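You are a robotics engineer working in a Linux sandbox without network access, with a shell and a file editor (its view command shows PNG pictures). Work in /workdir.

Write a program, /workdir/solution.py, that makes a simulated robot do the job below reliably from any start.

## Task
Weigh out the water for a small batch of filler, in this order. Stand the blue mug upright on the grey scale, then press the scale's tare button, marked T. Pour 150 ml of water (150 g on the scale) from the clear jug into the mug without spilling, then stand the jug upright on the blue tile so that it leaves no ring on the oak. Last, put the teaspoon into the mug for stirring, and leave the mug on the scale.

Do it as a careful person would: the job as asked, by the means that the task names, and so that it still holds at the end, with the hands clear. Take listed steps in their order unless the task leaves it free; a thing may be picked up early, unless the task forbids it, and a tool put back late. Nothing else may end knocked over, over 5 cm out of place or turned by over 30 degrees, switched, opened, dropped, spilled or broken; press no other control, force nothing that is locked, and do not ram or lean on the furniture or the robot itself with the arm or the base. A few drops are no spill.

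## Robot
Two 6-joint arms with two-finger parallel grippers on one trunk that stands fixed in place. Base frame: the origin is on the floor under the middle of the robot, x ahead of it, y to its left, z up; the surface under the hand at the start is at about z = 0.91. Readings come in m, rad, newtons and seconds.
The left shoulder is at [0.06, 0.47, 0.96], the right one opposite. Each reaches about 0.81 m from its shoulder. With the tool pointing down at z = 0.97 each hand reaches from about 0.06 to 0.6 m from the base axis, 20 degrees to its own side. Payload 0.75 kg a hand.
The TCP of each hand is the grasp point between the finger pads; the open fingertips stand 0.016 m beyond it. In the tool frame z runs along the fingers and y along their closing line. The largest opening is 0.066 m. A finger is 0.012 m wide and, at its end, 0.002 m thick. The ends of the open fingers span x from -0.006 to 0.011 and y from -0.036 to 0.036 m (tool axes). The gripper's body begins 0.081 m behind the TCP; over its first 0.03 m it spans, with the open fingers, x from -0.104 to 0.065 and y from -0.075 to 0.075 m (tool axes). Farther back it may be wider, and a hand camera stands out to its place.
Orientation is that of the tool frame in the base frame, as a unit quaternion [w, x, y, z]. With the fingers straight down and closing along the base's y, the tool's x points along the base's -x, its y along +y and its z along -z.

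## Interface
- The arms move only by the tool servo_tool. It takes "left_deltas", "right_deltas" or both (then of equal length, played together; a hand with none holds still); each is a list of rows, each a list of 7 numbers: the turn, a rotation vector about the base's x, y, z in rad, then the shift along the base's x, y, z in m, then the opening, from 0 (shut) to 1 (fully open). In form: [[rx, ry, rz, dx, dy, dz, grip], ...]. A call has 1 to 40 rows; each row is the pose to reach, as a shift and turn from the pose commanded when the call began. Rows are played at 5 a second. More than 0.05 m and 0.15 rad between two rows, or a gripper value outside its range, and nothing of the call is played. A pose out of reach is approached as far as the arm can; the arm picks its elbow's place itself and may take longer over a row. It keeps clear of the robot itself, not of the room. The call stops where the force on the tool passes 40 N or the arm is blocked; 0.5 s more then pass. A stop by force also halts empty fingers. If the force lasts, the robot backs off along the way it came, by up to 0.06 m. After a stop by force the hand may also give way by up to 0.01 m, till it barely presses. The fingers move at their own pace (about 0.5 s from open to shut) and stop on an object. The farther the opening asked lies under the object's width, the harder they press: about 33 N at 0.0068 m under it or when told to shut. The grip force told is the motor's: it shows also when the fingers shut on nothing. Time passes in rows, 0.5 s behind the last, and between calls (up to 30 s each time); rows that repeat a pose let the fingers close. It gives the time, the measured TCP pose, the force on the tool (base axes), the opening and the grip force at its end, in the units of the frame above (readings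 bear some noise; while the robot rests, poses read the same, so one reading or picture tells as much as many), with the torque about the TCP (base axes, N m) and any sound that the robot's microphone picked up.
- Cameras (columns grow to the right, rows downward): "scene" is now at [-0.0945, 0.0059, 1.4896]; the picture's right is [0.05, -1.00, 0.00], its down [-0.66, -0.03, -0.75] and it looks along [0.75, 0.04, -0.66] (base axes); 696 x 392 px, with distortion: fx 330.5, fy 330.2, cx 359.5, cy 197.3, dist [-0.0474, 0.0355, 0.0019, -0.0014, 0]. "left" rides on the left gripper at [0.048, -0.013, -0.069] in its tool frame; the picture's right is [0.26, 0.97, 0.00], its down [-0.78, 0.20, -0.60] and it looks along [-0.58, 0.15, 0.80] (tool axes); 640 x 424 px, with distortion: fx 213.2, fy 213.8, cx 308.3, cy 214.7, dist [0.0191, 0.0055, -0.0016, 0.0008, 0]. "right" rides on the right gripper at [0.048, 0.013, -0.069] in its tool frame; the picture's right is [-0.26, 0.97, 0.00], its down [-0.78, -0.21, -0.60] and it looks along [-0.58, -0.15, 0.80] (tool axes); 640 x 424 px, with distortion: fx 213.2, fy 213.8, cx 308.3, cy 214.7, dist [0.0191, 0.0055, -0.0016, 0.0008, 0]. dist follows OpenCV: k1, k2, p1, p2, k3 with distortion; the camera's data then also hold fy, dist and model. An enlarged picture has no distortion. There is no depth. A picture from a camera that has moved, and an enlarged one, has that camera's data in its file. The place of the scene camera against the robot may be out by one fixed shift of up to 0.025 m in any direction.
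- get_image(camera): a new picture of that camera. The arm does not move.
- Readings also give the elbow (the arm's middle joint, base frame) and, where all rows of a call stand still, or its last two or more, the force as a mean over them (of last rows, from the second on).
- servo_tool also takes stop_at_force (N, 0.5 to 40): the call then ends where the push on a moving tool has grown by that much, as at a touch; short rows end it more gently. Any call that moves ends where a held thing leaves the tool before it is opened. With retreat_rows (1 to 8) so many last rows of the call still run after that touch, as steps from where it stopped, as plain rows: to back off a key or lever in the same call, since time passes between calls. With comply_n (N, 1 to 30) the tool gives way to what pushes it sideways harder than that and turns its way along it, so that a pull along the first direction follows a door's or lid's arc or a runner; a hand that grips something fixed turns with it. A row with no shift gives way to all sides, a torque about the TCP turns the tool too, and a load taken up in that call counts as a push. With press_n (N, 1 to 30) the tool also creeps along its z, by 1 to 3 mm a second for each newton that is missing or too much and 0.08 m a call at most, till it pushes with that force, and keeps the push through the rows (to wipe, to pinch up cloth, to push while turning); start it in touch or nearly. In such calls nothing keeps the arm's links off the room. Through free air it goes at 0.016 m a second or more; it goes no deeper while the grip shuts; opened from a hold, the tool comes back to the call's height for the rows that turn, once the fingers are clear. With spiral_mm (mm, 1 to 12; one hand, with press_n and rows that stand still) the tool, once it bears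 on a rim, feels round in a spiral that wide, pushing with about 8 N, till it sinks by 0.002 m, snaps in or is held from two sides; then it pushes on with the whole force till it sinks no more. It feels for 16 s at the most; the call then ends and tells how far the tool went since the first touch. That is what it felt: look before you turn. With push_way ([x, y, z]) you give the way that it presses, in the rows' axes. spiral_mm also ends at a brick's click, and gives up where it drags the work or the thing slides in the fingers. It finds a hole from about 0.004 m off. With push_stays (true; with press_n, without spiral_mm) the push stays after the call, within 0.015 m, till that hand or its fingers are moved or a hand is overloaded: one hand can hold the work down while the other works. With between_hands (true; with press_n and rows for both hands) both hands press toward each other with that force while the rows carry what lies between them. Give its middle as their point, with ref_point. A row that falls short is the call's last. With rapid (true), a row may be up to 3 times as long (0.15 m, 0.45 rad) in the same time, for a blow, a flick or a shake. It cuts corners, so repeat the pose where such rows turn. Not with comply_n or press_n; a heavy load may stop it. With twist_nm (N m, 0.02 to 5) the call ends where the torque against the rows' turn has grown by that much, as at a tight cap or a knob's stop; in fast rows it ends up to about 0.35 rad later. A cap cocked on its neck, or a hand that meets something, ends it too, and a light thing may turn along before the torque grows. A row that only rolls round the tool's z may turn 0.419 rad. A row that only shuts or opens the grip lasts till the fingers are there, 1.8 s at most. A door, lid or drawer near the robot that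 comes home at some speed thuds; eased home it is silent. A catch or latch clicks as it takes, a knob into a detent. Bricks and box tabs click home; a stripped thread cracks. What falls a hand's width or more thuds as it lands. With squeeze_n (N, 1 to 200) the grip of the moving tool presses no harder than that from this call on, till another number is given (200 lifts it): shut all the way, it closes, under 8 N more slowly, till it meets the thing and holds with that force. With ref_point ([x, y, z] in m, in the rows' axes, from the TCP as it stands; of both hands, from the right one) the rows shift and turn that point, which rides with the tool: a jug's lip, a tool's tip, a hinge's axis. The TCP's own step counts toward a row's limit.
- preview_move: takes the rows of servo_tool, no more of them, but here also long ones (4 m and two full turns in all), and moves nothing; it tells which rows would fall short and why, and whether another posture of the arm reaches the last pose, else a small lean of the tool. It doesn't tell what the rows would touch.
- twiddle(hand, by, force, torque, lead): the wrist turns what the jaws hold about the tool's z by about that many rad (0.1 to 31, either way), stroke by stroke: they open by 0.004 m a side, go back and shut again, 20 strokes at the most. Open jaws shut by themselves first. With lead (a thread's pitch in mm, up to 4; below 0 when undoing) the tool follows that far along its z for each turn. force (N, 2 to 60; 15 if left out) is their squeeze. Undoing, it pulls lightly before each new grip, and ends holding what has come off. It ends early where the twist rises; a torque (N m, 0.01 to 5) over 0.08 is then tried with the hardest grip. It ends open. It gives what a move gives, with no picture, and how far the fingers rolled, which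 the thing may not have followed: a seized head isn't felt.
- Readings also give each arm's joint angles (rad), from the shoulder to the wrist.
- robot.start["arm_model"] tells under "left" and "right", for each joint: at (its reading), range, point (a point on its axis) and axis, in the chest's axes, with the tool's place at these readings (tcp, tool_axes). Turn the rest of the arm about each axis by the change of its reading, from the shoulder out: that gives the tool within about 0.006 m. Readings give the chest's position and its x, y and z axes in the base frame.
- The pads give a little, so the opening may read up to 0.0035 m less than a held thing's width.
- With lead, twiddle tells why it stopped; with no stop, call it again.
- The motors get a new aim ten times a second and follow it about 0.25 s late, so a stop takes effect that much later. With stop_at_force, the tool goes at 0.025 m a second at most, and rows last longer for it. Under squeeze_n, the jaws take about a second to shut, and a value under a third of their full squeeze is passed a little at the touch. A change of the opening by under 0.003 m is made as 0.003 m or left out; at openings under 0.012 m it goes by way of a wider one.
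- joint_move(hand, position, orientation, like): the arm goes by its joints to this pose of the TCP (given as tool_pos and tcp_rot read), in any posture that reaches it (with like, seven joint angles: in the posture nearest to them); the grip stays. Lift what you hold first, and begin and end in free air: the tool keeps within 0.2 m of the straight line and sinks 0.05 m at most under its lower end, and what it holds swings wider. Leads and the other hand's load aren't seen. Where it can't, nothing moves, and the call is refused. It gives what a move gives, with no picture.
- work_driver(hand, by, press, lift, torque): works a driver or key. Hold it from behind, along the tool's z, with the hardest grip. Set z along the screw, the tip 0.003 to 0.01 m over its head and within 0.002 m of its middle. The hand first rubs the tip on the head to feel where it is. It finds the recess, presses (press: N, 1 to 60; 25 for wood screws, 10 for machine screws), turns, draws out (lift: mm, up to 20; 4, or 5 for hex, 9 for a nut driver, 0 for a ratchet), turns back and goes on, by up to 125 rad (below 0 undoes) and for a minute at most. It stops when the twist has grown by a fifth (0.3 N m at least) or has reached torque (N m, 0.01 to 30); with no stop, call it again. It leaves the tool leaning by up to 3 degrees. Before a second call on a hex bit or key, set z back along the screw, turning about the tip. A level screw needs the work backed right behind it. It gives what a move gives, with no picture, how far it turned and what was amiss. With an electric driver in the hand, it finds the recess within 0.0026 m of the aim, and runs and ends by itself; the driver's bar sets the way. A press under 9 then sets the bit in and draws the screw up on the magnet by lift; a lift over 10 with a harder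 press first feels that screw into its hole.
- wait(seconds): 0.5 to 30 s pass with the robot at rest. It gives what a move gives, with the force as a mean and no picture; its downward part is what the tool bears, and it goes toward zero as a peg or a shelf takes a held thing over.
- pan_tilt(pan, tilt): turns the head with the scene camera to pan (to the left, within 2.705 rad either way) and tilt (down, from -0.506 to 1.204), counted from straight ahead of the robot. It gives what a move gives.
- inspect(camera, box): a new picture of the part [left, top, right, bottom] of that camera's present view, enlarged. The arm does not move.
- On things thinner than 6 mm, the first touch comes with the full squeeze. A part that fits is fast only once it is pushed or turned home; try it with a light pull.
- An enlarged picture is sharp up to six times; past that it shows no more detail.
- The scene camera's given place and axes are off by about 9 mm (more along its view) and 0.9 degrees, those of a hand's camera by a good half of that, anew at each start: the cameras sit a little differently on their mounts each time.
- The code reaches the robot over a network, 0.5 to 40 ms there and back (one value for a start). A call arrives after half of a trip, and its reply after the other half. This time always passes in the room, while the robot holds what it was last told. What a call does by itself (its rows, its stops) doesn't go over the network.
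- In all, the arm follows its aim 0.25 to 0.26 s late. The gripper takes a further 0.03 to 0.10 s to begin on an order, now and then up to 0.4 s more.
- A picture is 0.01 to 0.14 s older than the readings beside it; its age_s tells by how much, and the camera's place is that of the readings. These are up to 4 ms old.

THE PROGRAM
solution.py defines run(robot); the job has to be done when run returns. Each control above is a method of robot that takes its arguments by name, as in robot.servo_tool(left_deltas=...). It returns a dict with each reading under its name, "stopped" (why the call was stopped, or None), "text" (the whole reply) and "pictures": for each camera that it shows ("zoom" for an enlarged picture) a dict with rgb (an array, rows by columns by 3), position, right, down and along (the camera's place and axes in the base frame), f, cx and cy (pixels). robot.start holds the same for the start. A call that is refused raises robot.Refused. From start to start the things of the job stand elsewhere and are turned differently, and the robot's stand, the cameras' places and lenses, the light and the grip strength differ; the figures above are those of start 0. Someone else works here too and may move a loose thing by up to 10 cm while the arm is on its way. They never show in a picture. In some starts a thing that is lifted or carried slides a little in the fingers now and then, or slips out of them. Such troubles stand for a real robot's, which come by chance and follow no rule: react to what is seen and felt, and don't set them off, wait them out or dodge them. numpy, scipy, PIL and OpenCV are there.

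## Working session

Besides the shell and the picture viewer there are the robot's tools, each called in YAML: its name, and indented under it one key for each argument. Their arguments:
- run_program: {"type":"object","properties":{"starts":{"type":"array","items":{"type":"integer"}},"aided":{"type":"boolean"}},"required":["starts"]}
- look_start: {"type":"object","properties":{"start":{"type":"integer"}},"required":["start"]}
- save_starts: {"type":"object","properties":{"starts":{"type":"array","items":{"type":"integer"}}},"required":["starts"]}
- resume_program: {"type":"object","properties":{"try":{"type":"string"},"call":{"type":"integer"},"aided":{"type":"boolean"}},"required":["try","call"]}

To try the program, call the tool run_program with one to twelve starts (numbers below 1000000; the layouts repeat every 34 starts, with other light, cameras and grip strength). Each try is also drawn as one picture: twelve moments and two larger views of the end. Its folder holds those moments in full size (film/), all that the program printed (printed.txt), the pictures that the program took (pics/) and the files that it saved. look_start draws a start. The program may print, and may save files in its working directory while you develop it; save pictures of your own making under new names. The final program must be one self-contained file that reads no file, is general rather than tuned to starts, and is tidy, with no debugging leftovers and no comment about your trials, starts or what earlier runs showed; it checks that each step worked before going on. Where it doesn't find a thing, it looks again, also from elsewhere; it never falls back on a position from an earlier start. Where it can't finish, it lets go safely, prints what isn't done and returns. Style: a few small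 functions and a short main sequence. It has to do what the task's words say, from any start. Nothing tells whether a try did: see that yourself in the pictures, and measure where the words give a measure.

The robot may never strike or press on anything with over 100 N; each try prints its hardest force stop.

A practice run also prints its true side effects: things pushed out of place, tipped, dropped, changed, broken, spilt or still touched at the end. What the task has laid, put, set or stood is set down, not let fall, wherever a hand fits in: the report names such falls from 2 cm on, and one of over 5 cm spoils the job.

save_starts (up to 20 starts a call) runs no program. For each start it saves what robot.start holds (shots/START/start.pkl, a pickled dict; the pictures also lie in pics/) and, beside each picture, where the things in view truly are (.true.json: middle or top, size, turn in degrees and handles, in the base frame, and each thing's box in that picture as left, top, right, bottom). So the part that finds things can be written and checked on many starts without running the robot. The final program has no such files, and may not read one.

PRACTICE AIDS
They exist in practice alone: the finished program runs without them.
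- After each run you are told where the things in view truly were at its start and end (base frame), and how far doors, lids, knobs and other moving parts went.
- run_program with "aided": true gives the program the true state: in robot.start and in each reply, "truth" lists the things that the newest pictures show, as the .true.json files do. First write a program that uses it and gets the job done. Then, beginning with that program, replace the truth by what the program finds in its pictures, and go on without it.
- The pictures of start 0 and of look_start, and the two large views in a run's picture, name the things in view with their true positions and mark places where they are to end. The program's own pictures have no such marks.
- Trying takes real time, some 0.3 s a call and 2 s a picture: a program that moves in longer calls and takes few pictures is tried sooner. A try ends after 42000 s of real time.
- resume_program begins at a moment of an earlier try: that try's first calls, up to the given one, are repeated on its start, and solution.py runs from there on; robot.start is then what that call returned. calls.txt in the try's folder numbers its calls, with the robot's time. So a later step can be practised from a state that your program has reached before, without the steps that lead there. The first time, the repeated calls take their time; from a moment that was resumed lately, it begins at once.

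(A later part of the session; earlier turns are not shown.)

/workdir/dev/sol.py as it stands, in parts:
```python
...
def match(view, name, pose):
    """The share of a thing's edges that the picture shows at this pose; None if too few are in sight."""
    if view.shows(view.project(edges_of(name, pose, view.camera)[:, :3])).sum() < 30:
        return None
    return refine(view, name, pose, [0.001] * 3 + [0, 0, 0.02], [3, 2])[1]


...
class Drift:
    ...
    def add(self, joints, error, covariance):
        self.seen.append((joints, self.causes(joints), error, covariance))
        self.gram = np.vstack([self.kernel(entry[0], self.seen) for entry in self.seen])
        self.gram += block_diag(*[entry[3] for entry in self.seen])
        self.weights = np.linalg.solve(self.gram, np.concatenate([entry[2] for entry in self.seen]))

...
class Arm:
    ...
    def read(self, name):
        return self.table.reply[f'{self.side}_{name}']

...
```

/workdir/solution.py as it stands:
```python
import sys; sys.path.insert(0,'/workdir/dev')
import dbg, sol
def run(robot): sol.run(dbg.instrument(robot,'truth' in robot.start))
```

```bash
cd /workdir; cat parts/p2.py parts/p4.py
```

```text
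# --------------------------------------------------------------------------------------- shapes
# An edge is a row of point and tangent. Which edges show depends on the eye's place.

HANDLE = dict(
    mug=through([[0.042, 0, 0.076], [0.054, 0, 0.08], [0.066, 0, 0.074], [0.0725, 0, 0.058],
                 [0.069, 0, 0.04], [0.059, 0, 0.026], [0.043, 0, 0.016]], 0.006),
    jug=through([[0.043, 0, 0.104], [0.069, 0, 0.103], [0.079, 0, 0.092], [0.0775, 0, 0.04],
                 [0.068, 0, 0.028], [0.04, 0, 0.025]], 0.006))
WALL = dict(mug=(0.039, 0.039), jug=(0.0343, 0.0388), cup=(0.0345, 0.04))
SPOON_BOWL = arc(1, 0, 25) * [0.0225, 0.0145, 0] + [0.048, 0, 0.009]
SPOON_SIDE = through([[-0.068, 0.004, 0.001], [-0.05, 0.0045, 0.001], [-0.03, 0.004, 0.003],
                      [0.0, 0.0026, 0.009], [0.02, 0.002, 0.012]], 0.006)
SPOON_END = arc(0.004, 0.001, 7, 1.9, 4.4) - [0.066, 0, 0]
SCALE_TOP = outline(0.17, 0.22, 0.02, 0.0175, 0.009)
SCALE_FACE = [outline(0.06, 0.024, 0.0005, 0, 0.004) + DISPLAY, arc(0.009, -0.0015, 13) + BUTTON]
TILE_TOP = outline(0.15, 0.075, 0.0005, 0.008, 0.008)


def curves(*lines):
    return np.vstack([np.c_[line, np.gradient(line, axis=0)] for line in lines])


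def carried(pose, edges):
    return np.c_[put(pose, edges[:, :3]), edges[:, 3:] @ pose[:3, :3].T]


def plate_edges(top, low, eye):
    edges = curves(top)
    facing = (eye[0] - edges[:, 0]) * edges[:, 4] > (eye[1] - edges[:, 1]) * edges[:, 3]
    edges[facing, 2] = low
    return edges


def wall_edges(name, eye):
    (foot, top), height, front = WALL[name], HEIGHT[name], heading(eye)
    half = np.arccos(np.clip((foot + (top - foot) * eye[2] / height) / size(eye[:2]), 0.01, 0.9))
    low, high = arc(foot, 0, 2, front - half, front + half), arc(top, height, 2, front - half, front + half)
    sides = np.linspace(low, high, 16)[1:-1]
    return curves(sides[:, 0], sides[:, 1],
                  arc(RADIUS[name] - 0.0007, height - 0.0007, 20, front + 1.6, front + 4.68),
                  arc(RADIUS[name] - 0.0018, height, 14 if name == 'mug' else 6, front - 1.3, front + 1.3),
                  arc(foot - 0.0008 * (name == 'mug'), 0.0015, 14, front - half + 0.2, front + half - 0.2))


def handle_edges(name, eye):
    middle = HANDLE[name]
    across = np.cross(np.gradient(middle, axis=0), eye - middle)
    across *= np.array([0.005, 0.007, 0.005]) / size(across)[:, None]
    edges = curves(middle + across, middle - across)
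    if name == 'mug':
        edges[hidden_by('mug', np.eye(4), edges[:, :3], eye), 2] = 10
    return edges


def hidden_by(name, pose, points, eye, more=0.0):
    """Which points a vessel hides from the eye."""
    points, eye = put(inv(pose), points), put(inv(pose), eye)
    rays = (eye - points) / size((eye - points)[:, :2])[:, None]
    nearest = -(points * rays)[:, :2].sum(1)
    chord = nearest ** 2 - size(points[:, :2]) ** 2 + (RADIUS[name] + more) ** 2
    entry = nearest - np.sqrt(np.abs(chord))
    return (chord > 0) & (nearest > 0) & (points[:, 2] + entry * rays[:, 2] < HEIGHT[name] + more)


def edges_of(name, pose, camera, handle=True):
    """The edges of a thing at this pose, in the base frame."""
    eye = put(inv(pose), camera[:3, 3])
    if name == 'scale':
        edges = np.vstack([plate_edges(SCALE_TOP, 0.011, eye), curves(*SCALE_FACE)])
    elif name == 'tile':
        edges = plate_edges(TILE_TOP, 0.005, eye)
    elif name == 'spoon':
        edges = curves(SPOON_BOWL, SPOON_SIDE, SPOON_SIDE * [1, -1, 1], SPOON_END)
    elif handle and name in HANDLE:
        edges = np.vstack([wall_edges(name, eye), handle_edges(name, eye)])
    else:
        edges = wall_edges(name, eye)
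    return carried(pose, edges)


def patch_of(name):
    """Points on a thing and points just beside it; a vessel is taken to face the camera with its x."""
    if name in RADIUS:
        foot, top = WALL[name]
        wall = [arc(foot + (top - foot) * k, HEIGHT[name] * k, 5, -1.1, 1.1) for k in (0.1, 0.35, 0.6, 0.85)]
        beside = [grid([0], [-top - 0.01, top + 0.01], HEIGHT[name] * np.array([0.3, 0.55, 0.8])),
                  arc(foot + 0.012, 0, 6, -1.3, 1.3), arc(top + 0.012, HEIGHT[name], 6, 1.9, 4.4)]
        return np.vstack(wall), np.vstack(beside)
    if name == 'spoon':
        bowl, stem = SPOON_BOWL[:-1:2] - [0.048, 0, 0], SPOON_SIDE[::2] * [1, 0, 1] - [0.048, 0, 0]
        return (np.vstack([bowl * [0.75, 0.7, 1], stem]),
                np.vstack([bowl[[0, 1, 2, 3, 4, 8, 9, 10, 11]] * [1.4, 1.7, 1], stem + [0, 0.014, 0],
                           stem - [0, 0.014, 0]]))
    length, width = (0.17, 0.22) if name == 'scale' else (0.15, 0.075)
    inner, outer = (outline(length + more, width + more, 0.02, HEIGHT[name] / 2, 0.025) for more in (-0.025, 0.025))
    return np.vstack([inner, inner[::3] * [0.5, 0.4, 1]]), outer


# ------------------------------------------------------------------------------------- pictures

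class View:
    """A picture with its camera. The mask marks what is hidden in it."""

    def __init__(self, picture, finest=1e4):
        scale = min(1.0, finest / picture['f'])
        self.rgb = cv2.resize(picture['rgb'], None, fx=scale, fy=scale, interpolation=cv2.INTER_AREA)
        self.focal = np.array([picture['f'], picture.get('fy', picture['f'])]) * scale
        self.centre = (np.array([picture['cx'], picture['cy']]) + 0.5) * scale - 0.5
        self.lens = picture.get('dist', np.zeros(5))
        self.camera = shift(*picture['position'])
        axes = np.c_[picture['right'], picture['down'], picture['along']]
        self.camera[:3, :3] = Rotation.from_matrix(axes).as_matrix()
        log = cv2.GaussianBlur(np.log(self.rgb.astype(np.float32) + 8), (0, 0), 0.8)
        self.colour = log @ np.float32([[0.33, -1.6, -1.2], [0.34, 0, 2.4], [0.33, 1.6, -1.2]])
        self.extent = np.array(self.rgb.shape[1::-1])
        self.mask, self.oak = np.zeros(self.rgb.shape[:2], np.uint8), 0.0

    def project(self, points, camera=None):
        camera = self.camera if camera is None else camera
        local = (np.asarray(points) - camera[:3, 3]) @ camera[:3, :3]
        x, y = (local[..., k] / np.maximum(local[..., 2], 1e-3) for k in (0, 1))
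        k1, k2, p1, p2, _ = self.lens
        r = np.minimum(x * x + y * y, 6)
        bulge = 1 + k1 * r + k2 * r * r
        pixels = np.stack([x * bulge + 2 * p1 * x * y + p2 * (r + 2 * x * x),
                           y * bulge + 2 * p2 * x * y + p1 * (r + 2 * y * y)], -1)
        return np.clip(pixels * self.focal + self.centre, -5000, 5000)

    def box_round(self, points):
        pixels = self.project(points)
        half = self.extent / 2 * np.clip((np.ptp(pixels, axis=0) / self.extent).max(), 1 / 6, 1)
        middle = np.clip((pixels.min(0) + pixels.max(0)) / 2, half, self.extent - half)
        return [int(k) for k in (*(middle - half), *(middle + half))]

    def sample(self, image, pixels):
        pixels = np.float32(pixels).reshape(len(pixels), -1, 2)
        return cv2.remap(image, pixels, None, cv2.INTER_LINEAR, borderMode=cv2.BORDER_REPLICATE)

    def find_oak(self):
        """Note how blue the bare table looks."""
        pixels = self.project(grid(np.arange(0.3, 0.7, 0.01), np.arange(-0.4, 0.4, 0.01), [TABLE]))
        seen = self.sample(self.colour, pixels)[self.shows(pixels), 0, 1]
        self.oak = np.median(seen) if len(seen) else 0.0

    def shows(self, pixels):
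        inside = ((pixels > 3) & (pixels < self.extent - 4)).all(-1)
        return inside & (self.sample(self.mask, pixels).reshape(inside.shape) == 0)

    def hide(self, points):
        cv2.fillConvexPoly(self.mask, cv2.convexHull(np.int32(self.project(points))), 1)

    def hide_balls(self, balls):
        depths = put(inv(self.camera), balls[:, :3])[:, 2]
        for pixel, radius, depth in zip(self.project(balls[:, :3]), balls[:, 3], depths):
            if depth > 0.1:
                cv2.circle(self.mask, (int(pixel[0]), int(pixel[1])), int(self.focal[0] * (radius + 0.003) / depth), 1, -1)

    def trace(self, edges, camera=None):
        """Where the edges lie in the picture, and their normals there."""
        pixels = self.project(edges[..., :3], camera)
        along = self.project(edges[..., :3] + 0.01 * edges[..., 3:], camera) - pixels
        return pixels, along[..., ::-1] * [1, -1] / (size(along)[..., None] + 1e-12)

    def agreement(self, pixels, normals, blur=1.0, unseen=0.0):
        """For each of several guesses, how well the picture's edges run with the guessed ones."""
        smooth = cv2.GaussianBlur(self.colour, (0, 0), blur) * blur
        dx, dy = (self.sample(cv2.Sobel(smooth, -1, *way) / 8, pixels) for way in ((1, 0), (0, 1)))
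        nx, ny = normals[..., :1], normals[..., 1:]
        across, along = size(dx * nx + dy * ny), size(dx * ny - dy * nx)
        return np.where(self.shows(pixels), (across - along) / (across + along + 0.05), unseen).mean(1)

    def snap(self, pixels, normals, reach):
        """The strongest edge near each pixel, and how far it is to be trusted."""
        steps = np.arange(-reach - 1, reach + 1.01, 0.5)
        line = pixels[:, None] + steps[:, None] * normals[:, None]
        along = normals[:, None, ::-1] * [1, -1]
        profile = sum(self.sample(self.colour, line + k * along) for k in (-1.5, 0, 1.5)) / 3
        slope, steps = size(profile[:, 4:] - profile[:, :-4]), steps[2:-2]
        best = np.clip((slope * np.exp(-0.8 * (steps / reach) ** 2)).argmax(1), 1, len(steps) - 2)
        before, peak, after = (slope[np.arange(len(best)), best + k] for k in (-1, 0, 1))
        offset = steps[best] + np.clip((after - before) / np.maximum(2 * peak - before - after, 1e-6), -2, 2) / 4
        return pixels + offset[:, None] * normals, self.shows(pixels) * np.minimum(peak / 0.12, 1)


def fit_edges(views, model, spread, reaches, start=None):
    """Fit x, known to lie near 0 within spread, so that model(x, i) = (camera, edges) matches view i.

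    Gives x, the share of the visible edge points that match, their number, and the covariance of x.
    """
    spread = np.asarray(spread, float)
    x = np.zeros(len(spread)) if start is None else np.array(start, float)

    def traced(x):
        return [view.trace(*model(x, i)[::-1]) for i, view in enumerate(views)]

    for reach in reaches:
        traces = traced(x)
        normals = np.vstack([normal for _, normal in traces])
        snaps = [view.snap(*trace, reach) for view, trace in zip(views, traces)]
        found, trust = (np.concatenate(part) for part in zip(*snaps))

        def misfit(x):
            return ((np.vstack([pixels for pixels, _ in traced(x)]) - found) * normals).sum(1) * trust

        blur = np.concatenate([view.focal[0] * 0.0005 / size(edges[:, :3] - camera[:3, 3])
                               for i, view in enumerate(views) for camera, edges in [model(x, i)]])
        miss, noise = misfit(x), np.hypot(max(0.35, reach / 5), blur)
        slopes = np.stack([(misfit(x + 1e-4 * step) - miss) / 1e-4 for step in np.diag(spread)], 1)
        slopes[np.abs(slopes).max(1) > 3000] = 0
        for _ in range(4):
            weight = 1 / (noise ** 2 + miss ** 2)
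            normal = slopes.T @ (weight[:, None] * slopes) + np.eye(len(x))
            x = x - spread * np.linalg.solve(normal, slopes.T @ (weight * miss) + x / spread)
            miss = misfit(x)
    matches = np.sum((np.abs(miss) < np.hypot(0.7, blur) * trust) & (trust > 0.5))
    return x, matches / max(np.sum(trust > 0), 20), matches, np.linalg.inv(normal) * np.outer(spread, spread)




# ------------------------------------------------------------------------------------- the arms
# The joints are: turn and lean of the shoulder, bend of the elbow, and twist, bend and roll of the wrist.

SHOULDER = dict(left=np.array([0.06, 0.47, 0.96]), right=np.array([0.06, -0.47, 0.96]))
UPPER_ARM, FOREARM, HAND = 0.3058, 0.3, 0.1997
LOWEST, HIGHEST = np.array([[-1.9, -1.3, 0.0, -2.6, 0.15, -3.0], [1.9, 1.38, 2.6, 2.6, 2.17, 3.0]])
REACH = 0.6
FRICTION = np.array([0.003, 0.013, 0.009, 0.004, 0.004, 0.003])
STIFFNESS = np.array([80, 80, 80, 40, 40, 40])
WIDEST = 0.066
TIP = shift(0.0025, 0, 0.016)
GRIPPER = np.array([[0, y, -0.098, 0.024] for y in (-0.055, -0.02, 0.02, 0.055)]
                   + [[0.048, y, -0.075, 0.019] for y in (-0.013, 0.013)]
                   + [[-0.045, 0, -0.11, 0.03], [-0.08, 0, -0.112, 0.036], [0, 0, -0.14, 0.04], [0, 0, -0.2, 0.045]])
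FINGER = np.array([[0.0025, 0.002, 0.011, 0.006], [0.0025, 0.005, -0.005, 0.01], [0.0025, 0.009, -0.028, 0.016],
                   [0.0025, 0.012, -0.058, 0.022]])
# Upright solids: middle along the thing's x, half length, half width, rounding, top.
SOLIDS = dict(mug=[(0, 0, 0, 0.039, 0.095), (0.055, 0.015, 0, 0.008, 0.085)],
              jug=[(0, 0, 0, 0.042, 0.12), (0.06, 0.018, 0, 0.007, 0.11)], cup=[(0, 0, 0, 0.046, 0.115)],
              scale=[(0, 0.065, 0.09, 0.02, 0.019)], tile=[(0, 0.075, 0.0375, 0, 0.008)],
              spoon=[(0, 0.06, 0, 0.013, 0.013)], trunk=[(0, 0, 0.05, 0.15, 0.8)])


def links(side, joints):
    """The poses of elbow, wrist and tool."""
    turn, lean, bend, twist, tip, roll = joints
    elbow = shift(*SHOULDER[side]) @ rot('z', turn) @ rot('y', lean) @ shift(z=UPPER_ARM)
    wrist = elbow @ rot('y', bend) @ shift(z=FOREARM)
    return elbow, wrist, wrist @ rot('z', twist) @ rot('y', tip) @ rot('z', roll) @ shift(z=HAND)


def wrist_of(side, pose):
    return put(pose, [0, 0, -HAND]) - SHOULDER[side]


def solve(side, pose, reach=UPPER_ARM + FOREARM):
    """The joints for a pose of the tool, or for the nearest that keeps the wrist within reach."""
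    wrist = wrist_of(side, pose)
    stretch = min(size(wrist), reach) ** 2 - UPPER_ARM ** 2 - FOREARM ** 2
    bend = np.arccos(np.clip(stretch / (2 * UPPER_ARM * FOREARM), -1, 1))
    lean = heading([wrist[2], size(wrist[:2])]) - heading([UPPER_ARM + FOREARM * np.cos(bend), FOREARM * np.sin(bend)])
    rest = (rot('z', heading(wrist)) @ rot('y', lean + bend)).T @ pose
    return np.array([heading(wrist), lean, bend, heading(rest[:, 2]), np.arccos(np.clip(rest[2, 2], -1, 1)),
                     heading([-rest[2, 0], rest[2, 1]])])


def levers(side, joints):
    """The Jacobian of the tool's pose."""
    elbow, wrist, pose = links(side, joints)
    axes = np.array([[0, 0, 1], elbow[:3, 1], elbow[:3, 1], wrist[:3, 2], (wrist @ rot('z', joints[3]))[:3, 1], pose[:3, 2]])
    arms = pose[:3, 3] - np.array([SHOULDER[side]] * 2 + [elbow[:3, 3]] + [wrist[:3, 3]] * 3)
    return np.vstack([np.cross(axes, arms).T, axes.T])


def tool(point, azimuth, pitch, roll=0.0):
    """The tool with its fingertips at a point, pitched down; unrolled, its camera is underneath."""
    return shift(*point) @ rot('z', azimuth) @ rot('y', np.pi / 2 + pitch) @ rot('z', roll) @ inv(TIP)


def between(start, end, step=0.02, turn=0.08):
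    """Poses on the straight way from start to end."""
    way = gap(start, end)
    count = int(max(size(way[:3]) / step, size(way[3:]) / turn)) + 1
    return [nudge(start, way * (k + 1) / count) for k in range(count)]


def finger_edges(opening):
    lines = []
    for side in (-1, 1):
        def spot(across, back, out=0.0):
            return [0.0025 + across, side * (opening / 2 + out + 0.041 * back), 0.016 - back]

        lines += [np.linspace(spot(-0.0057, 0.003), spot(-0.017, 0.05), 14), np.linspace(spot(-0.003, 0), spot(0.003, 0), 6),
                  np.linspace(spot(0.006, 0.004, 0.0022), spot(0.0146, 0.04, 0.0127), 12)]
        lines += [np.linspace(spot(k * 0.001, 0.024), spot(k * 0.0072, 0.048), 7) for k in (-1, 1)]
    return curves(*lines)


def clearance(balls, things):
    """The least distance from balls (x, y, z, radius) to the things."""
    least = np.inf
    for name, pose in things.items():
        x, y, z = ((balls[:, :3] - pose[:3, 3]) @ pose[:3, :3]).T
        for middle, length, width, rounding, top in SOLIDS[name]:
            aside = np.hypot(np.maximum(np.abs(x - middle) - length, 0), np.maximum(np.abs(y) - width, 0)) - rounding
            outside = np.hypot(np.maximum(aside, 0), np.maximum(z - top, 0))
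            least = min(least, (outside + np.minimum(np.maximum(aside, z - top), 0) - balls[:, 3]).min())
    return least


class Drift:
    """How far a hand's true pose in the map lies from its reading: a Gaussian process over the joints."""
    SPREAD = np.r_[0.015, 0.025, 0.025, 0.035, 0.035, 0.045, 0.022, 0.016, 0.008, 0.002, 0.002, 0.002]

    def __init__(self, side):
        self.side, self.seen, self.weights, self.gram = side, [], None, None

    def causes(self, joints):
        """What joint offsets, a shift of the map and a shift of the tool would do to the pose."""
        shifts = np.vstack([np.c_[np.eye(3), links(self.side, joints)[2][:3, :3]], np.zeros((3, 6))])
        return np.c_[levers(self.side, joints), shifts] * self.SPREAD

    def kernel(self, joints, others):
        causes, local = self.causes(joints), np.diag([0.004] * 3 + [0.009] * 3) ** 2
        return np.hstack([causes @ theirs.T + local * np.exp(-size(joints - other) ** 2) for other, theirs, *_ in others])

    def add(self, joints, error, covariance):
        self.seen.append((joints, self.causes(joints), error, covariance))
        self.gram = np.vstack([self.kernel(entry[0], self.seen) for entry in self.seen])
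        self.gram += block_diag(*[entry[3] for entry in self.seen])
        self.weights = np.linalg.solve(self.gram, np.concatenate([entry[2] for entry in self.seen]))

    def mean(self, joints):
        return self.kernel(joints, self.seen) @ self.weights if self.seen else np.zeros(6)

    def covariance(self, joints):
        prior = self.kernel(joints, [(joints, self.causes(joints))]) + np.diag([0.0015] * 3 + [0.005] * 3) ** 2
        if not self.seen:
            return prior
        shared = self.kernel(joints, self.seen)
        return prior - shared @ np.linalg.solve(self.gram, shared.T)


def find_mount(view, opening):
    """Where a hand's camera truly sits on the tool, from the fingers in its picture."""
    edges, steps = finger_edges(opening), grid(*[np.arange(-9, 10) * 0.001] * 3, *[[0]] * 3)
    rough = steps[view.agreement(*view.trace(edges - steps[:, None])).argmax()]
    step, share, *_ = fit_edges([view], lambda x, _: (nudge(view.camera, x), edges), [0.004] * 3 + [0.002] * 3,
                                [5, 3, 2, 2], rough)
    return nudge(view.camera, step) if share > 0.5 else view.camera


def map_edges(things, camera):
    """The edges of the mapped things that a camera can see."""
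    parts = []
    for name, pose in things.items():
        edges = edges_of(name, pose, camera)
        for other in RADIUS.keys() & things.keys() - {name}:
            edges[hidden_by(other, things[other], edges[:, :3], camera[:3, 3], 0.003), 2] = 10
        parts.append(edges)
    return np.vstack(parts)


def register(views, things, pivot, covariance):
    """Move the things as one, turning about the pivot, until they match the pictures.

    Gives that motion, its covariance, and the number of edge points that match.
    """
    random, root, elite = np.random.default_rng(0), np.linalg.cholesky(covariance), np.zeros((1, 6))
    for count, width, blur in ((4000, 1.1, 4), (2000, 0.3, 3), (1500, 0.15, 2), (1000, 0.07, 1.2)):
        tries = np.vstack([elite, random.choice(elite, count) + width * random.normal(size=(count, 6))])
        steps, scores = tries @ root.T, -0.002 * size(tries) ** 2
        for view in views:
            edges = map_edges(things, view.camera)
            edges = edges[(edges[:, 2] < 5) & (put(inv(view.camera), edges[:, :3])[:, 2] > 0.03)][::2]
            if len(edges):
                local = np.c_[edges[:, :3] - pivot, edges[:, 3:]].reshape(-1, 3)
                edges = (local @ Rotation.from_rotvec(-steps[:, 3:]).as_matrix()).reshape(len(tries), -1, 6)
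                edges[..., :3] += pivot + steps[:, None, :3]
                scores += view.agreement(*view.trace(edges), blur)
        elite = tries[np.argsort(-scores)[:count // 100]]

    def motion(x):
        return nudge(shift(*pivot), root @ x) @ shift(*-pivot)

    def model(x, i):
        camera = inv(motion(x)) @ views[i].camera
        return camera, map_edges(things, camera)

    x, share, matches, left = fit_edges(views, model, [2.0] * 6, [4, 3, 3, 2, 2], elite[0])
    return motion(x), root @ left @ root.T, matches * (share > 0.3)
```

```bash
cd /workdir; cat dev/fake.py | head -40; timeout 550 python dev/t11.py 2>&1 | sed -E 's/ sc\[.* sp\[/ sp[/' | head -60; echo; grep -h "locate spoon" runs/03[46]_start*/log.txt runs/02[78]_start*/log.txt | awk '{print $NF}' | sort -n | uniq -c | tr '\n' ' '
```

```text
import numpy as np, cv2, pickle, glob
RUNS=sorted(glob.glob('/workdir/runs/00[78]_start*'),key=lambda r:int(r.split('start')[1]))
class Fake:
    Refused=RuntimeError
    def __init__(s,run):
        s.D=D=pickle.load(open(run+'/data.pkl','rb')); s.start=D['start']; s.name=run.split('start')[1]; p=s.p=D['scene']
        s.truth={t['name']:t for t in D['end']}
        s.k=4; s.F=p['f']*s.k; s.C=np.array([p['cx'],p['cy']])*s.k; W,H=696*s.k,392*s.k
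        K=np.array([[p['f'],0,p['cx']],[0,p['fy'],p['cy']],[0,0,1]]); N=np.array([[s.F,0,s.C[0]],[0,s.F,s.C[1]],[0,0,1]])
        s.big=cv2.remap(p['rgb'],*cv2.initUndistortRectifyMap(K,p['dist'],None,N,(W,H),cv2.CV_32FC1),cv2.INTER_CUBIC)
        for z in D['tiles']:
            a=s.F/z['f']; A=np.array([[a,0,s.C[0]-a*z['cx']],[0,a,s.C[1]-a*z['cy']]])
            m=cv2.warpAffine(np.full(z['rgb'].shape[:2],255,np.uint8),A,(W,H))==255
            s.big[m]=cv2.warpAffine(z['rgb'],A,(W,H),flags=cv2.INTER_CUBIC,borderMode=cv2.BORDER_REPLICATE)[m]
        s.count=0
    def pan_tilt(s,**k): return s.start
    def get_image(s,camera): return dict(pictures={'scene':s.p})
    def inspect(s,camera,box):
        s.count+=1
        l,t,r,b=box; k=min(696/(r-l),390/(b-t)); f=s.p['f']*k; c=np.array([347.5,194.5])-(np.array([l+r,t+b])/2-[s.p['cx'],s.p['cy']])*k
        a=f/s.F; src=s.big if a>0.7 else cv2.GaussianBlur(s.big,(0,0),0.4/a)
        im=cv2.warpAffine(src,np.array([[a,0,c[0]-a*s.C[0]],[0,a,c[1]-a*s.C[1]]]),(696,390),flags=cv2.INTER_CUBIC)
        z={q:s.p[q] for q in('position','right','down','along')}; z.update(f=f,cx=c[0],cy=c[1],rgb=im)
        return dict(pictures={'zoom':z})
0  sp[0.84](1 -2 -0) 1.9
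1  sp[0.73 0.31 0.20](-0 -0 1) 2.0
2  sp[0.73](-2 -1 1) 1.9
4  sp[0.69 0.53 0.38](-1 -0 0) 2.2
6  sp[0.72](0 -0 -1) 1.5
5  sp[0.75 0.25 0.08](-1 -3 1) 2.0
9  sp[0.73](-1 -3 1) 1.7
8  sp[0.61 0.40](-9 -6 0) 2.1
10  sp[0.88 0.50 0.30](2 -2 0) 2.0
11  sp[0.78 0.16 0.07](0 -3 1) 2.1
12  sp[0.81 0.22 0.33](-1 -2 1) 1.9
13  sp[0.80 0.19](-2 -2 0) 2.1
14  sp[0.73 0.41](0 -1 1) 1.8
15  sp[0.59 0.20 0.32](-1 0 0) 1.9
16  sp[0.80 0.11 0.00](-0 -2 -0) 2.2
17  sp[0.77 0.40 0.28](-2 -1 1) 2.2
18  sp[0.80 0.27 0.27](-1 -0 -0) 2.2
19  sp[0.64 0.21 0.06](0 -4 1) 1.8
41  sp[0.69](1 -0 -0) 1.6
37  sp[0.61 0.36 0.26](-1 -2 0) 1.9

      3 0.08       1 0.09       1 0.11       1 0.12       1 0.14       1 0.16       1 0.18       3 0.22       1 0.23       1 0.24       1 0.25       1 0.27       2 0.30       1 0.31       1 0.36       1 0.38       1 0.44       1 0.46       1 0.47       1 0.54       1 0.55       1 0.58       1 0.59       3 0.62       1 0.63       2 0.64       3 0.66       7 0.67       4 0.69       3 0.70       1 0.72       2 0.73       5 0.77       2 0.78       5 0.80       2 0.81       2 0.83       1 0.84       1 0.88       1 0.91 
```

```bash
cd /workdir; cat > dev/lint.py <<'E'
import ast,re,sys,collections
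src=open('/workdir/dev/sol.py').read(); tree=ast.parse(src)
used=collections.Counter()
for n in ast.walk(tree):
    if isinstance(n,ast.Name) and isinstance(n.ctx,ast.Load): used[n.id]+=1
    if isinstance(n,ast.Attribute) and isinstance(n.ctx,ast.Load): used[n.attr]+=1
defs=set()
for n in ast.walk(tree):
    if isinstance(n,(ast.FunctionDef,ast.ClassDef)): defs.add(n.name)
    if isinstance(n,ast.Name) and isinstance(n.ctx,ast.Store): defs.add(n.id)
    if isinstance(n,ast.Attribute) and isinstance(n.ctx,ast.Store): defs.add(n.attr)
    if isinstance(n,ast.alias): defs.add(n.asname or n.name)
    if isinstance(n,ast.arg): defs.add(n.arg)
print('unused',sorted(d for d in defs if not used[d]))
import builtins
top={d for d in defs}|set(dir(builtins))|{n.name for n in ast.walk(tree) if isinstance(n,ast.ExceptHandler) and n.name}
print('undefined',sorted({n.id for n in ast.walk(tree) if isinstance(n,ast.Name)}-top))
for f in ast.walk(tree):
    if isinstance(f,ast.FunctionDef):
        st={n.id for n in ast.walk(f) if isinstance(n,ast.Name) and isinstance(n.ctx,ast.Store)}|{a.arg for a in f.args.args}
        ld={n.id for n in ast.walk(f) if isinstance(n,ast.Name) and isinstance(n.ctx,ast.Load)}
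        if st-ld-{'_','self'}: print(f.name,'unused locals',st-ld-{'_','self'})
L=src.split('\n'); print(len(L),'lines; longest',max(map(len,L)),'over 120:',sum(len(l)>120 for l in L))
for m in re.finditer(r'\n{4,}',src): print('blank run at',src[:m.start()].count('\n')+1)
for i,l in enumerate(L):
    if re.match(r'(def|class) ',l) and (L[i-1] or L[i-2]) and not L[i-2].startswith('#') and not L[i-1].startswith('#'): print('spacing',i+1,l)
E
python dev/lint.py; cp dev/sol.py solution.py
```

```text
unused ['_', '__init__']
undefined []
zoom unused locals {'name'}
1646 lines; longest 130 over 120: 14
```

run_program:
  starts: [69,70,71,73,74,75,76,77,78,79,80,81]

```text
start 69: the program ran to its end; ended at 444 s after 414 calls; force stops 0; side effects: none; picture: runs/037_start69/film.png
truly, at the start (base frame, m): mug middle [0.743, -0.348, 0.957], turned -58.0 degrees; batch scale middle [0.65, -0.108, 0.919], turned -82.0 degrees; batch scale tare button middle [0.573, -0.175, 0.929], slid to -0.0 (shut 0.0, open 0.002); gauging jug middle [0.474, 0.128, 0.97], turned 154.0 degrees; navy wall tile middle [0.739, 0.156, 0.914], turned -83.0 degrees; teaspoon middle [0.442, -0.229, 0.917], turned -125.0 degrees
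truly, at the end (base frame, m): mug middle [0.598, -0.074, 0.975], turned -172.0 degrees; batch scale middle [0.65, -0.108, 0.919], turned -82.0 degrees; batch scale tare button middle [0.573, -0.175, 0.929], slid to -0.0 (shut 0.0, open 0.002); gauging jug middle [0.723, 0.172, 0.978], turned 133.0 degrees; navy wall tile middle [0.739, 0.156, 0.914], turned -83.0 degrees; teaspoon middle [0.632, -0.056, 0.999], turned -131.0 degrees
truly, parts that move: batch scale tare button slides from 0 (shut) to 2 (open) mm: -0 at the start, -0 to 2 on the way, -0 at the end
Trying to stand the mug on the scale: the mug has slid in the right hand.
Done, with 145 g of water in the mug.

start 70: the program ran to its end; ended at 428 s after 399 calls; force stops 0; side effects: none; picture: runs/037_start70/film.png
truly, at the start (base frame, m): mug middle [0.417, -0.119, 0.957], turned 1.0 degrees; batch scale middle [0.541, 0.096, 0.919], turned -172.0 degrees; batch scale tare button middle [0.474, 0.173, 0.929], slid to -0.0 (shut 0.0, open 0.002); gauging jug middle [0.413, 0.383, 0.97], turned 120.0 degrees; navy wall tile middle [0.629, 0.314, 0.914], turned -140.0 degrees; teaspoon middle [0.284, 0.074, 0.917], turned -68.0 degrees
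truly, at the end (base frame, m): mug middle [0.534, 0.071, 0.975], turned -125.0 degrees; batch scale middle [0.541, 0.096, 0.919], turned -172.0 degrees; batch scale tare button middle [0.474, 0.173, 0.929], slid to -0.0 (shut 0.0, open 0.002); gauging jug middle [0.606, 0.314, 0.978], turned 160.0 degrees; navy wall tile middle [0.629, 0.314, 0.914], turned -140.0 degrees; teaspoon middle [0.566, 0.076, 1.0], turned 155.0 degrees
truly, parts that move: batch scale tare button slides from 0 (shut) to 2 (open) mm: -0 at the start, -0 to 2 on the way, -0 at the end
Trying to stand the mug on the scale: the mug is no longer where it was.
Trying to stand the mug on the scale: the handle of the mug points elsewhere.
Done, with 152 g of water in the mug.

start 71: the program ran to its end; ended at 410 s after 379 calls; force stops 0; side effects: none; picture: runs/037_start71/film.png
truly, at the start (base frame, m): mug middle [0.486, -0.212, 0.957], turned -142.0 degrees; batch scale middle [0.58, 0.006, 0.919], turned -90.0 degrees; batch scale tare button middle [0.494, -0.049, 0.929], slid to -0.0 (shut 0.0, open 0.002); gauging jug middle [0.425, 0.194, 0.97], turned -123.0 degrees; navy wall tile middle [0.682, 0.252, 0.914], turned -96.0 degrees; teaspoon middle [0.344, -0.086, 0.917], turned -54.0 degrees
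truly, at the end (base frame, m): mug middle [0.585, -0.006, 0.975], turned -133.0 degrees; batch scale middle [0.58, 0.006, 0.919], turned -90.0 degrees; batch scale tare button middle [0.494, -0.049, 0.929], slid to -0.0 (shut 0.0, open 0.002); gauging jug middle [0.661, 0.265, 0.978], turned 139.0 degrees; navy wall tile middle [0.682, 0.252, 0.914], turned -96.0 degrees; teaspoon middle [0.6, 0.002, 1.005], turned 36.0 degrees
truly, parts that move: batch scale tare button slides from 0 (shut) to 2 (open) mm: -0 at the start, -0 to 2 on the way, -0 at the end
Trying to put the teaspoon into the mug: the spoon has slipped out of the right hand.
Trying to put the teaspoon into the mug: the spoon is no longer where it was.
Done, with 150 g of water in the mug.

start 73: the program ran to its end; ended at 353 s after 342 calls; force stops 0; side effects: none; picture: runs/037_start73/film.png
truly, at the start (base frame, m): mug middle [0.39, -0.19, 0.957], turned -171.0 degrees; batch scale middle [0.58, 0.011, 0.919], turned -90.0 degrees; batch scale tare button middle [0.494, -0.044, 0.929], slid to -0.0 (shut 0.0, open 0.002); gauging jug middle [0.534, 0.182, 0.97], turned -129.0 degrees; navy wall tile middle [0.66, 0.335, 0.914], turned -172.0 degrees; teaspoon middle [0.364, -0.053, 0.917], turned 51.0 degrees
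truly, at the end (base frame, m): mug middle [0.569, -0.04, 0.975], turned -117.0 degrees; batch scale middle [0.58, 0.011, 0.919], turned -90.0 degrees; batch scale tare button middle [0.494, -0.044, 0.929], slid to -0.0 (shut 0.0, open 0.002); gauging jug middle [0.641, 0.349, 0.978], turned 144.0 degrees; navy wall tile middle [0.66, 0.335, 0.914], turned -172.0 degrees; teaspoon middle [0.594, -0.017, 1.005], turned 26.0 degrees
truly, parts that move: batch scale tare button slides from 0 (shut) to 2 (open) mm: -0 at the start, -0 to 2 on the way, -0 at the end
Trying to stand the mug on the scale: the mug is no longer where it was.
Done, with 150 g of water in the mug.

start 74: the program ran to its end; ended at 398 s after 367 calls; force stops 0; side effects: none; picture: runs/037_start74/film.png
truly, at the start (base frame, m): mug middle [0.309, -0.169, 0.957], turned 173.0 degrees; batch scale middle [0.455, 0.1, 0.919], turned -90.0 degrees; batch scale tare button middle [0.369, 0.045, 0.929], slid to -0.0 (shut 0.0, open 0.002); gauging jug middle [0.3, 0.328, 0.97], turned -46.0 degrees; navy wall tile middle [0.543, 0.265, 0.914], turned -170.0 degrees; teaspoon middle [0.3, 0.103, 0.917], turned 76.0 degrees
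truly, at the end (base frame, m): mug middle [0.469, 0.087, 0.975], turned -105.0 degrees; batch scale middle [0.455, 0.1, 0.919], turned -90.0 degrees; batch scale tare button middle [0.369, 0.045, 0.929], slid to -0.0 (shut 0.0, open 0.002); gauging jug middle [0.521, 0.275, 0.978], turned 149.0 degrees; navy wall tile middle [0.543, 0.265, 0.914], turned -170.0 degrees; teaspoon middle [0.493, 0.094, 0.999], turned 155.0 degrees
truly, parts that move: batch scale tare button slides from 0 (shut) to 2 (open) mm: -0 at the start, -0 to 2 on the way, -0 at the end
Done, with 151 g of water in the mug.

start 75: the program ran to its end; ended at 298 s after 290 calls; force stops 0; side effects: none; picture: runs/037_start75/film.png
truly, at the start (base frame, m): mug middle [0.484, -0.277, 0.957], turned -44.0 degrees; batch scale middle [0.537, -0.001, 0.919], turned -89.0 degrees; batch scale tare button middle [0.452, -0.058, 0.929], slid to -0.0 (shut 0.0, open 0.002); gauging jug middle [0.372, 0.188, 0.97], turned 155.0 degrees; navy wall tile middle [0.603, 0.272, 0.914], turned 38.0 degrees; teaspoon middle [0.335, 0.042, 0.917], turned 97.0 degrees
truly, at the end (base frame, m): mug middle [0.548, -0.058, 0.975], turned -57.0 degrees; batch scale middle [0.537, -0.001, 0.919], turned -89.0 degrees; batch scale tare button middle [0.452, -0.058, 0.929], slid to -0.0 (shut 0.0, open 0.002); gauging jug middle [0.585, 0.28, 0.978], turned 158.0 degrees; navy wall tile middle [0.603, 0.272, 0.914], turned 38.0 degrees; teaspoon middle [0.554, -0.02, 1.002], turned -135.0 degrees
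truly, parts that move: batch scale tare button slides from 0 (shut) to 2 (open) mm: -0 at the start, -0 to 2 on the way, -0 at the end
Done, with 150 g of water in the mug.

start 76: the program ran to its end; ended at 394 s after 371 calls; force stops 0; side effects: mug blue tipped; picture: runs/037_start76/film.png
truly, at the start (base frame, m): mug middle [0.496, -0.168, 0.957], turned 86.0 degrees; batch scale middle [0.63, 0.006, 0.919], turned -90.0 degrees; batch scale tare button middle [0.544, -0.049, 0.929], slid to -0.0 (shut 0.0, open 0.002); gauging jug middle [0.462, 0.188, 0.97], turned 52.0 degrees; navy wall tile middle [0.673, 0.277, 0.914], turned -18.0 degrees; teaspoon middle [0.39, -0.03, 0.917], turned 78.0 degrees
truly, at the end (base frame, m): mug middle [0.431, -0.157, 0.955], turned 176.0 degrees; batch scale middle [0.63, 0.006, 0.919], turned -90.0 degrees; batch scale tare button middle [0.544, -0.049, 0.929], slid to -0.0 (shut 0.0, open 0.002); gauging jug middle [0.462, 0.188, 0.97], turned 52.0 degrees; navy wall tile middle [0.673, 0.277, 0.914], turned -18.0 degrees; teaspoon middle [0.39, -0.03, 0.917], turned 78.0 degrees
truly, parts that move: batch scale tare button slides from 0 (shut) to 2 (open) mm: -0 at the start, -0 to -0 on the way, -0 at the end
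Trying to stand the mug on the scale: the mug is no longer where it was.
Trying to stand the mug on the scale: the mug is no longer where it was.
Trying to stand the mug on the scale: the mug was not found.
Trying to stand the mug on the scale: the mug was not found.
Trying to stand the mug on the scale: the mug was not found.
Trying to stand the mug on the scale: the mug was not found.
Trying to stand the mug on the scale: the mug was not found.
Trying to stand the mug on the scale: the mug was not found.
Not done: stand the mug on the scale; tare the scale; pour the water; stand the jug on the tile; put the teaspoon into the mug

start 77: the program ran to its end; ended at 459 s after 437 calls; force stops 0; side effects: none; picture: runs/037_start77/film.png
truly, at the start (base frame, m): mug middle [0.566, -0.098, 0.957], turned 1.0 degrees; batch scale middle [0.555, 0.09, 0.919], turned -158.0 degrees; batch scale tare button middle [0.472, 0.149, 0.929], slid to -0.0 (shut 0.0, open 0.002); gauging jug middle [0.38, 0.384, 0.97], turned 88.0 degrees; navy wall tile middle [0.682, 0.332, 0.914], turned -4.0 degrees; teaspoon middle [0.316, 0.06, 0.917], turned 145.0 degrees
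truly, at the end (base frame, m): mug middle [0.546, 0.067, 0.975], turned -127.0 degrees; batch scale middle [0.555, 0.09, 0.919], turned -158.0 degrees; batch scale tare button middle [0.472, 0.149, 0.929], slid to -0.0 (shut 0.0, open 0.002); gauging jug middle [0.663, 0.335, 0.978], turned 169.0 degrees; navy wall tile middle [0.682, 0.332, 0.914], turned -4.0 degrees; teaspoon middle [0.574, 0.072, 0.998], turned 161.0 degrees
truly, parts that move: batch scale tare button slides from 0 (shut) to 2 (open) mm: -0 at the start, -0 to 2 on the way, -0 at the end
Trying to stand the mug on the scale: the handle of the mug points elsewhere.
Trying to stand the mug on the scale: the mug is no longer where it was.
Done, with 148 g of water in the mug.

start 78: the program ran to its end; ended at 318 s after 315 calls; force stops 0; side effects: none; picture: runs/037_start78/film.png
truly, at the start (base frame, m): mug middle [0.521, -0.221, 0.957], turned -173.0 degrees; batch scale middle [0.542, -0.028, 0.919], turned -77.0 degrees; batch scale tare button middle [0.471, -0.101, 0.929], slid to -0.0 (shut 0.0, open 0.002); gauging jug middle [0.4, 0.346, 0.97], turned 105.0 degrees; navy wall tile middle [0.577, 0.346, 0.914], turned 73.0 degrees; teaspoon middle [0.306, 0.04, 0.917], turned 175.0 degrees
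truly, at the end (base frame, m): mug middle [0.55, -0.044, 0.975], turned -109.0 degrees; batch scale middle [0.542, -0.028, 0.919], turned -77.0 degrees; batch scale tare button middle [0.471, -0.101, 0.929], slid to -0.0 (shut 0.0, open 0.002); gauging jug middle [0.559, 0.357, 0.978], turned 140.0 degrees; navy wall tile middle [0.577, 0.346, 0.914], turned 73.0 degrees; teaspoon middle [0.571, -0.037, 0.997], turned 150.0 degrees
truly, parts that move: batch scale tare button slides from 0 (shut) to 2 (open) mm: -0 at the start, -0 to 2 on the way, -0 at the end
Trying to stand the mug on the scale: the mug is no longer where it was.
Done, with 149 g of water in the mug.

start 79: the program ran to its end; ended at 386 s after 375 calls; force stops 0; side effects: none; picture: runs/037_start79/film.png
truly, at the start (base frame, m): mug middle [0.475, -0.155, 0.957], turned -171.0 degrees; batch scale middle [0.568, 0.038, 0.919], turned 106.0 degrees; gauging jug middle [0.381, 0.263, 0.97], turned 55.0 degrees; navy wall tile middle [0.695, 0.281, 0.914], turned -87.0 degrees; teaspoon middle [0.345, -0.004, 0.917], turned 123.0 degrees
truly, at the end (base frame, m): mug middle [0.543, 0.025, 0.975], turned -145.0 degrees; batch scale middle [0.568, 0.038, 0.919], turned 106.0 degrees; batch scale tare button middle [0.636, 0.114, 0.929], slid to -0.0 (shut 0.0, open 0.002); gauging jug middle [0.668, 0.285, 0.978], turned 163.0 degrees; navy wall tile middle [0.695, 0.281, 0.914], turned -87.0 degrees; teaspoon middle [0.541, 0.021, 0.998], turned 37.0 degrees
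truly, parts that move: batch scale tare button slides from 0 (shut) to 2 (open) mm: -0 at the start, -0 to 2 on the way, -0 at the end
Done, with 153 g of water in the mug.

start 80: the program ran to its end; ended at 290 s after 296 calls; force stops 0; side effects: none; picture: runs/037_start80/film.png
truly, at the start (base frame, m): mug middle [0.544, -0.248, 0.957], turned -139.0 degrees; batch scale middle [0.584, -0.027, 0.919], turned 163.0 degrees; batch scale tare button middle [0.557, 0.071, 0.929], slid to -0.0 (shut 0.0, open 0.002); gauging jug middle [0.403, 0.348, 0.97], turned 134.0 degrees; navy wall tile middle [0.756, 0.264, 0.914], turned 1.0 degrees; teaspoon middle [0.411, -0.065, 0.917], turned 118.0 degrees
truly, at the end (base frame, m): mug middle [0.561, -0.044, 0.975], turned -137.0 degrees; batch scale middle [0.584, -0.027, 0.919], turned 163.0 degrees; batch scale tare button middle [0.557, 0.071, 0.929], slid to -0.0 (shut 0.0, open 0.002); gauging jug middle [0.732, 0.272, 0.978], turned 151.0 degrees; navy wall tile middle [0.756, 0.264, 0.914], turned 1.0 degrees; teaspoon middle [0.596, -0.018, 1.002], turned -156.0 degrees
truly, parts that move: batch scale tare button slides from 0 (shut) to 2 (open) mm: -0 at the start, -0 to 2 on the way, -0 at the end
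Done, with 150 g of water in the mug.

start 81: the program ran to its end; ended at 355 s after 342 calls; force stops 0; side effects: none; picture: runs/037_start81/film.png
truly, at the start (base frame, m): mug middle [0.615, -0.343, 0.957], turned 26.0 degrees; batch scale middle [0.544, -0.098, 0.919], turned 6.0 degrees; batch scale tare button middle [0.607, -0.178, 0.929], slid to -0.0 (shut 0.0, open 0.002); gauging jug middle [0.513, 0.166, 0.97], turned -31.0 degrees; navy wall tile middle [0.681, 0.158, 0.914], turned -180.0 degrees; teaspoon middle [0.389, -0.174, 0.917], turned 112.0 degrees
truly, at the end (base frame, m): mug middle [0.56, -0.076, 0.975], turned 25.0 degrees; batch scale middle [0.544, -0.098, 0.919], turned 6.0 degrees; batch scale tare button middle [0.607, -0.178, 0.929], slid to -0.0 (shut 0.0, open 0.002); gauging jug middle [0.659, 0.171, 0.978], turned 142.0 degrees; navy wall tile middle [0.681, 0.158, 0.914], turned -180.0 degrees; teaspoon middle [0.564, -0.073, 0.999], turned -155.0 degrees
truly, parts that move: batch scale tare button slides from 0 (shut) to 2 (open) mm: -0 at the start, -0 to 2 on the way, -0 at the end
Done, with 148 g of water in the mug.
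```

View /workdir/runs/037_start76/film.png

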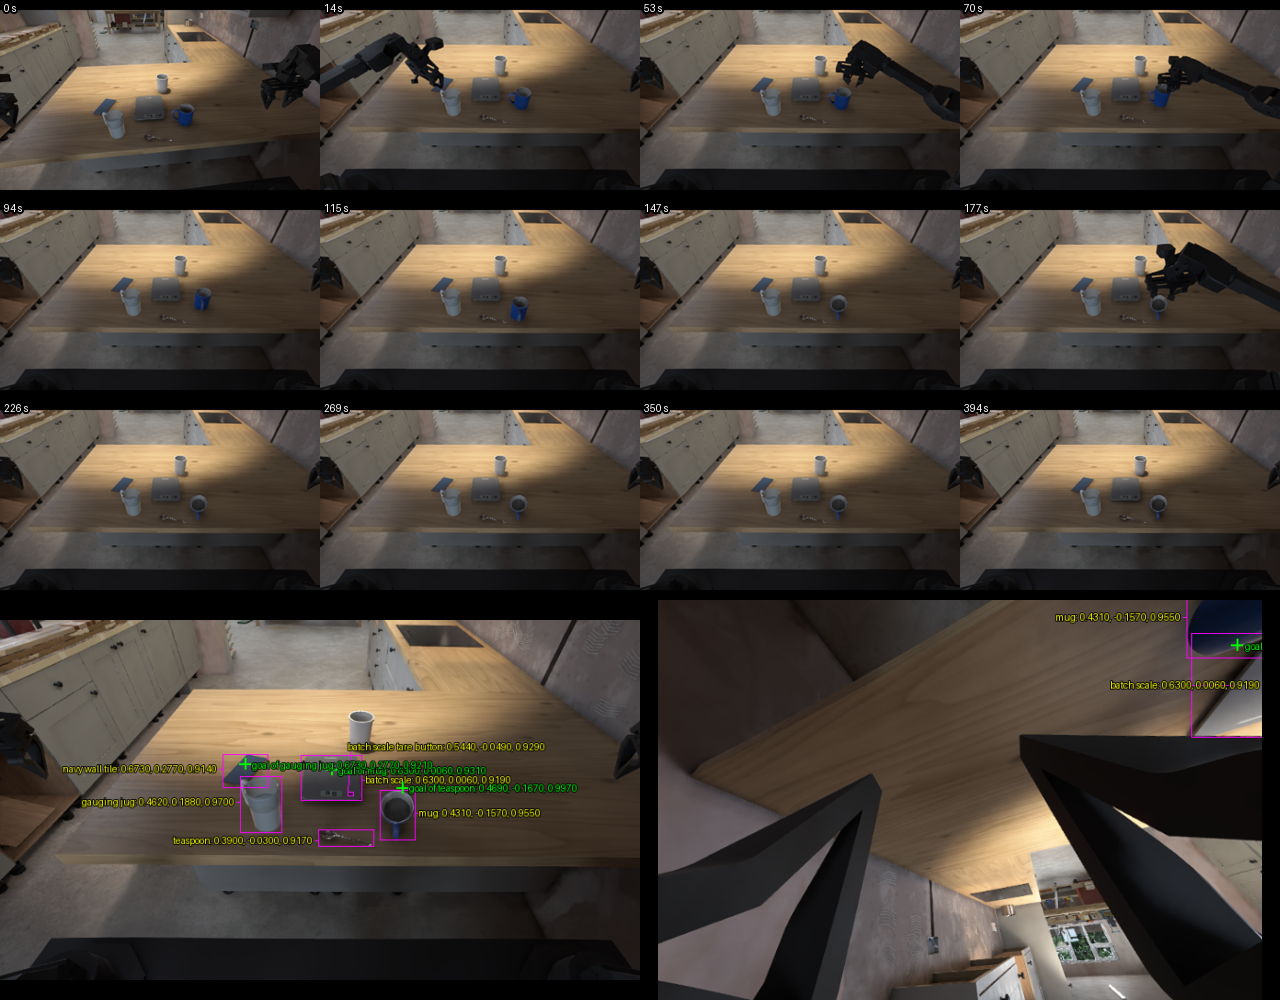

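```bash
cd /workdir; head -90 runs/037_start76/calls.txt | cut -c1-150; ls runs/037_start76/pics | grep png | head -60 | tr '\n' ' '; cat dev/montage.py
```

```text
1 2.8 s servo_tool
2 5.1 s servo_tool
3 6.2 s pan_tilt
4 6.2 s get_image
5 6.2 s inspect
6 6.5 s inspect
7 6.8 s inspect
8 6.8 s inspect
9 6.9 s inspect
10 7.0 s inspect
11 7.1 s inspect
12 7.2 s inspect
13 7.3 s inspect
14 7.6 s inspect
15 7.7 s inspect
16 7.7 s inspect
17 7.7 s inspect
18 8.1 s inspect
19 8.2 s inspect
20 13.9 s servo_tool
21 13.9 s get_image
22 17.3 s servo_tool
23 17.3 s get_image
24 25.5 s servo_tool
25 31.0 s servo_tool
26 31.0 s get_image
27 35.1 s servo_tool
28 35.1 s get_image
29 43.3 s servo_tool
30 43.3 s inspect
31 43.5 s inspect
32 43.7 s inspect
33 53.1 s servo_tool
34 53.8 s servo_tool
35 54.5 s servo_tool
36 55.2 s servo_tool
37 56.0 s servo_tool
38 56.0 s inspect
39 56.0 s get_image
40 58.9 s servo_tool
41 59.6 s servo_tool
42 59.6 s inspect
43 59.6 s get_image
44 61.6 s servo_tool
45 61.6 s inspect
46 61.6 s get_image
47 63.1 s servo_tool
48 64.2 s servo_tool
49 64.9 s servo_tool
50 65.7 s servo_tool
51 65.7 s get_image
52 66.1 s inspect
53 68.5 s servo_tool
54 69.7 s servo_tool
55 70.8 s servo_tool
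56 72.0 s servo_tool
57 73.2 s servo_tool
58 74.4 s servo_tool
59 75.5 s servo_tool
60 76.6 s servo_tool
61 77.7 s servo_tool
62 78.5 s servo_tool
63 78.5 s get_image
64 79.2 s inspect
65 81.2 s servo_tool
66 81.9 s servo_tool
67 82.6 s servo_tool
68 83.3 s servo_tool
69 84.0 s servo_tool
70 84.8 s servo_tool
71 86.9 s servo_tool
72 93.8 s servo_tool
73 93.8 s inspect
74 101.8 s servo_tool
75 102.5 s servo_tool
76 103.2 s servo_tool
77 103.2 s inspect
78 103.2 s get_image
79 105.4 s servo_tool
80 106.1 s servo_tool
81 108.2 s servo_tool
82 115.0 s servo_tool
83 115.0 s inspect
84 115.2 s inspect
85 115.4 s inspect
86 115.5 s inspect
87 115.5 s inspect
88 115.7 s inspect
89 115.8 s inspect
90 116.1 s inspect
000_left.png 000_right.png 000_scene.png 005_scene.png 006_zoom.png 007_zoom.png 008_zoom.png 009_zoom.png 010_zoom.png 011_zoom.png 012_zoom.png 013_zoom.png 014_zoom.png 015_zoom.png 016_zoom.png 017_zoom.png 018_zoom.png 019_zoom.png 020_zoom.png 023_left.png 025_left.png 030_right.png 032_right.png 035_zoom.png 036_zoom.png 037_zoom.png 044_zoom.png 045_right.png 049_zoom.png 050_right.png 052_zoom.png 053_right.png 059_right.png 060_zoom.png 073_right.png 074_zoom.png 086_zoom.png 091_zoom.png 092_right.png 099_zoom.png 100_zoom.png 101_zoom.png 102_zoom.png 103_zoom.png 104_zoom.png 105_zoom.png 106_zoom.png 107_zoom.png 111_zoom.png 112_right.png 119_zoom.png 120_right.png 125_zoom.png 126_right.png 133_zoom.png 134_zoom.png 135_zoom.png 136_zoom.png 137_zoom.png 138_zoom.png import sys, cv2, numpy as np
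def montage(files,out,cols=2,scale=1.0,labels=None):
    ims=[]
    for i,f in enumerate(files):
        im=cv2.imread(f) if isinstance(f,str) else f.copy()
        if scale!=1: im=cv2.resize(im,None,fx=scale,fy=scale,interpolation=cv2.INTER_AREA if scale<1 else cv2.INTER_CUBIC)
        lab=labels[i] if labels else (f[-34:] if isinstance(f,str) else str(i))
        cv2.putText(im,lab,(4,14),cv2.FONT_HERSHEY_SIMPLEX,0.45,(0,255,255),1)
        ims.append(im)
    h=max(i.shape[0] for i in ims); w=max(i.shape[1] for i in ims)
    rows=(len(ims)+cols-1)//cols
    M=np.zeros((rows*h,cols*w,3),np.uint8)
    for i,im in enumerate(ims):
        M[i//cols*h:i//cols*h+im.shape[0],i%cols*w:i%cols*w+im.shape[1]]=im
    cv2.imwrite(out,M)
if __name__=='__main__':
    montage(sys.argv[4:],sys.argv[1],int(sys.argv[2]),float(sys.argv[3]))
```

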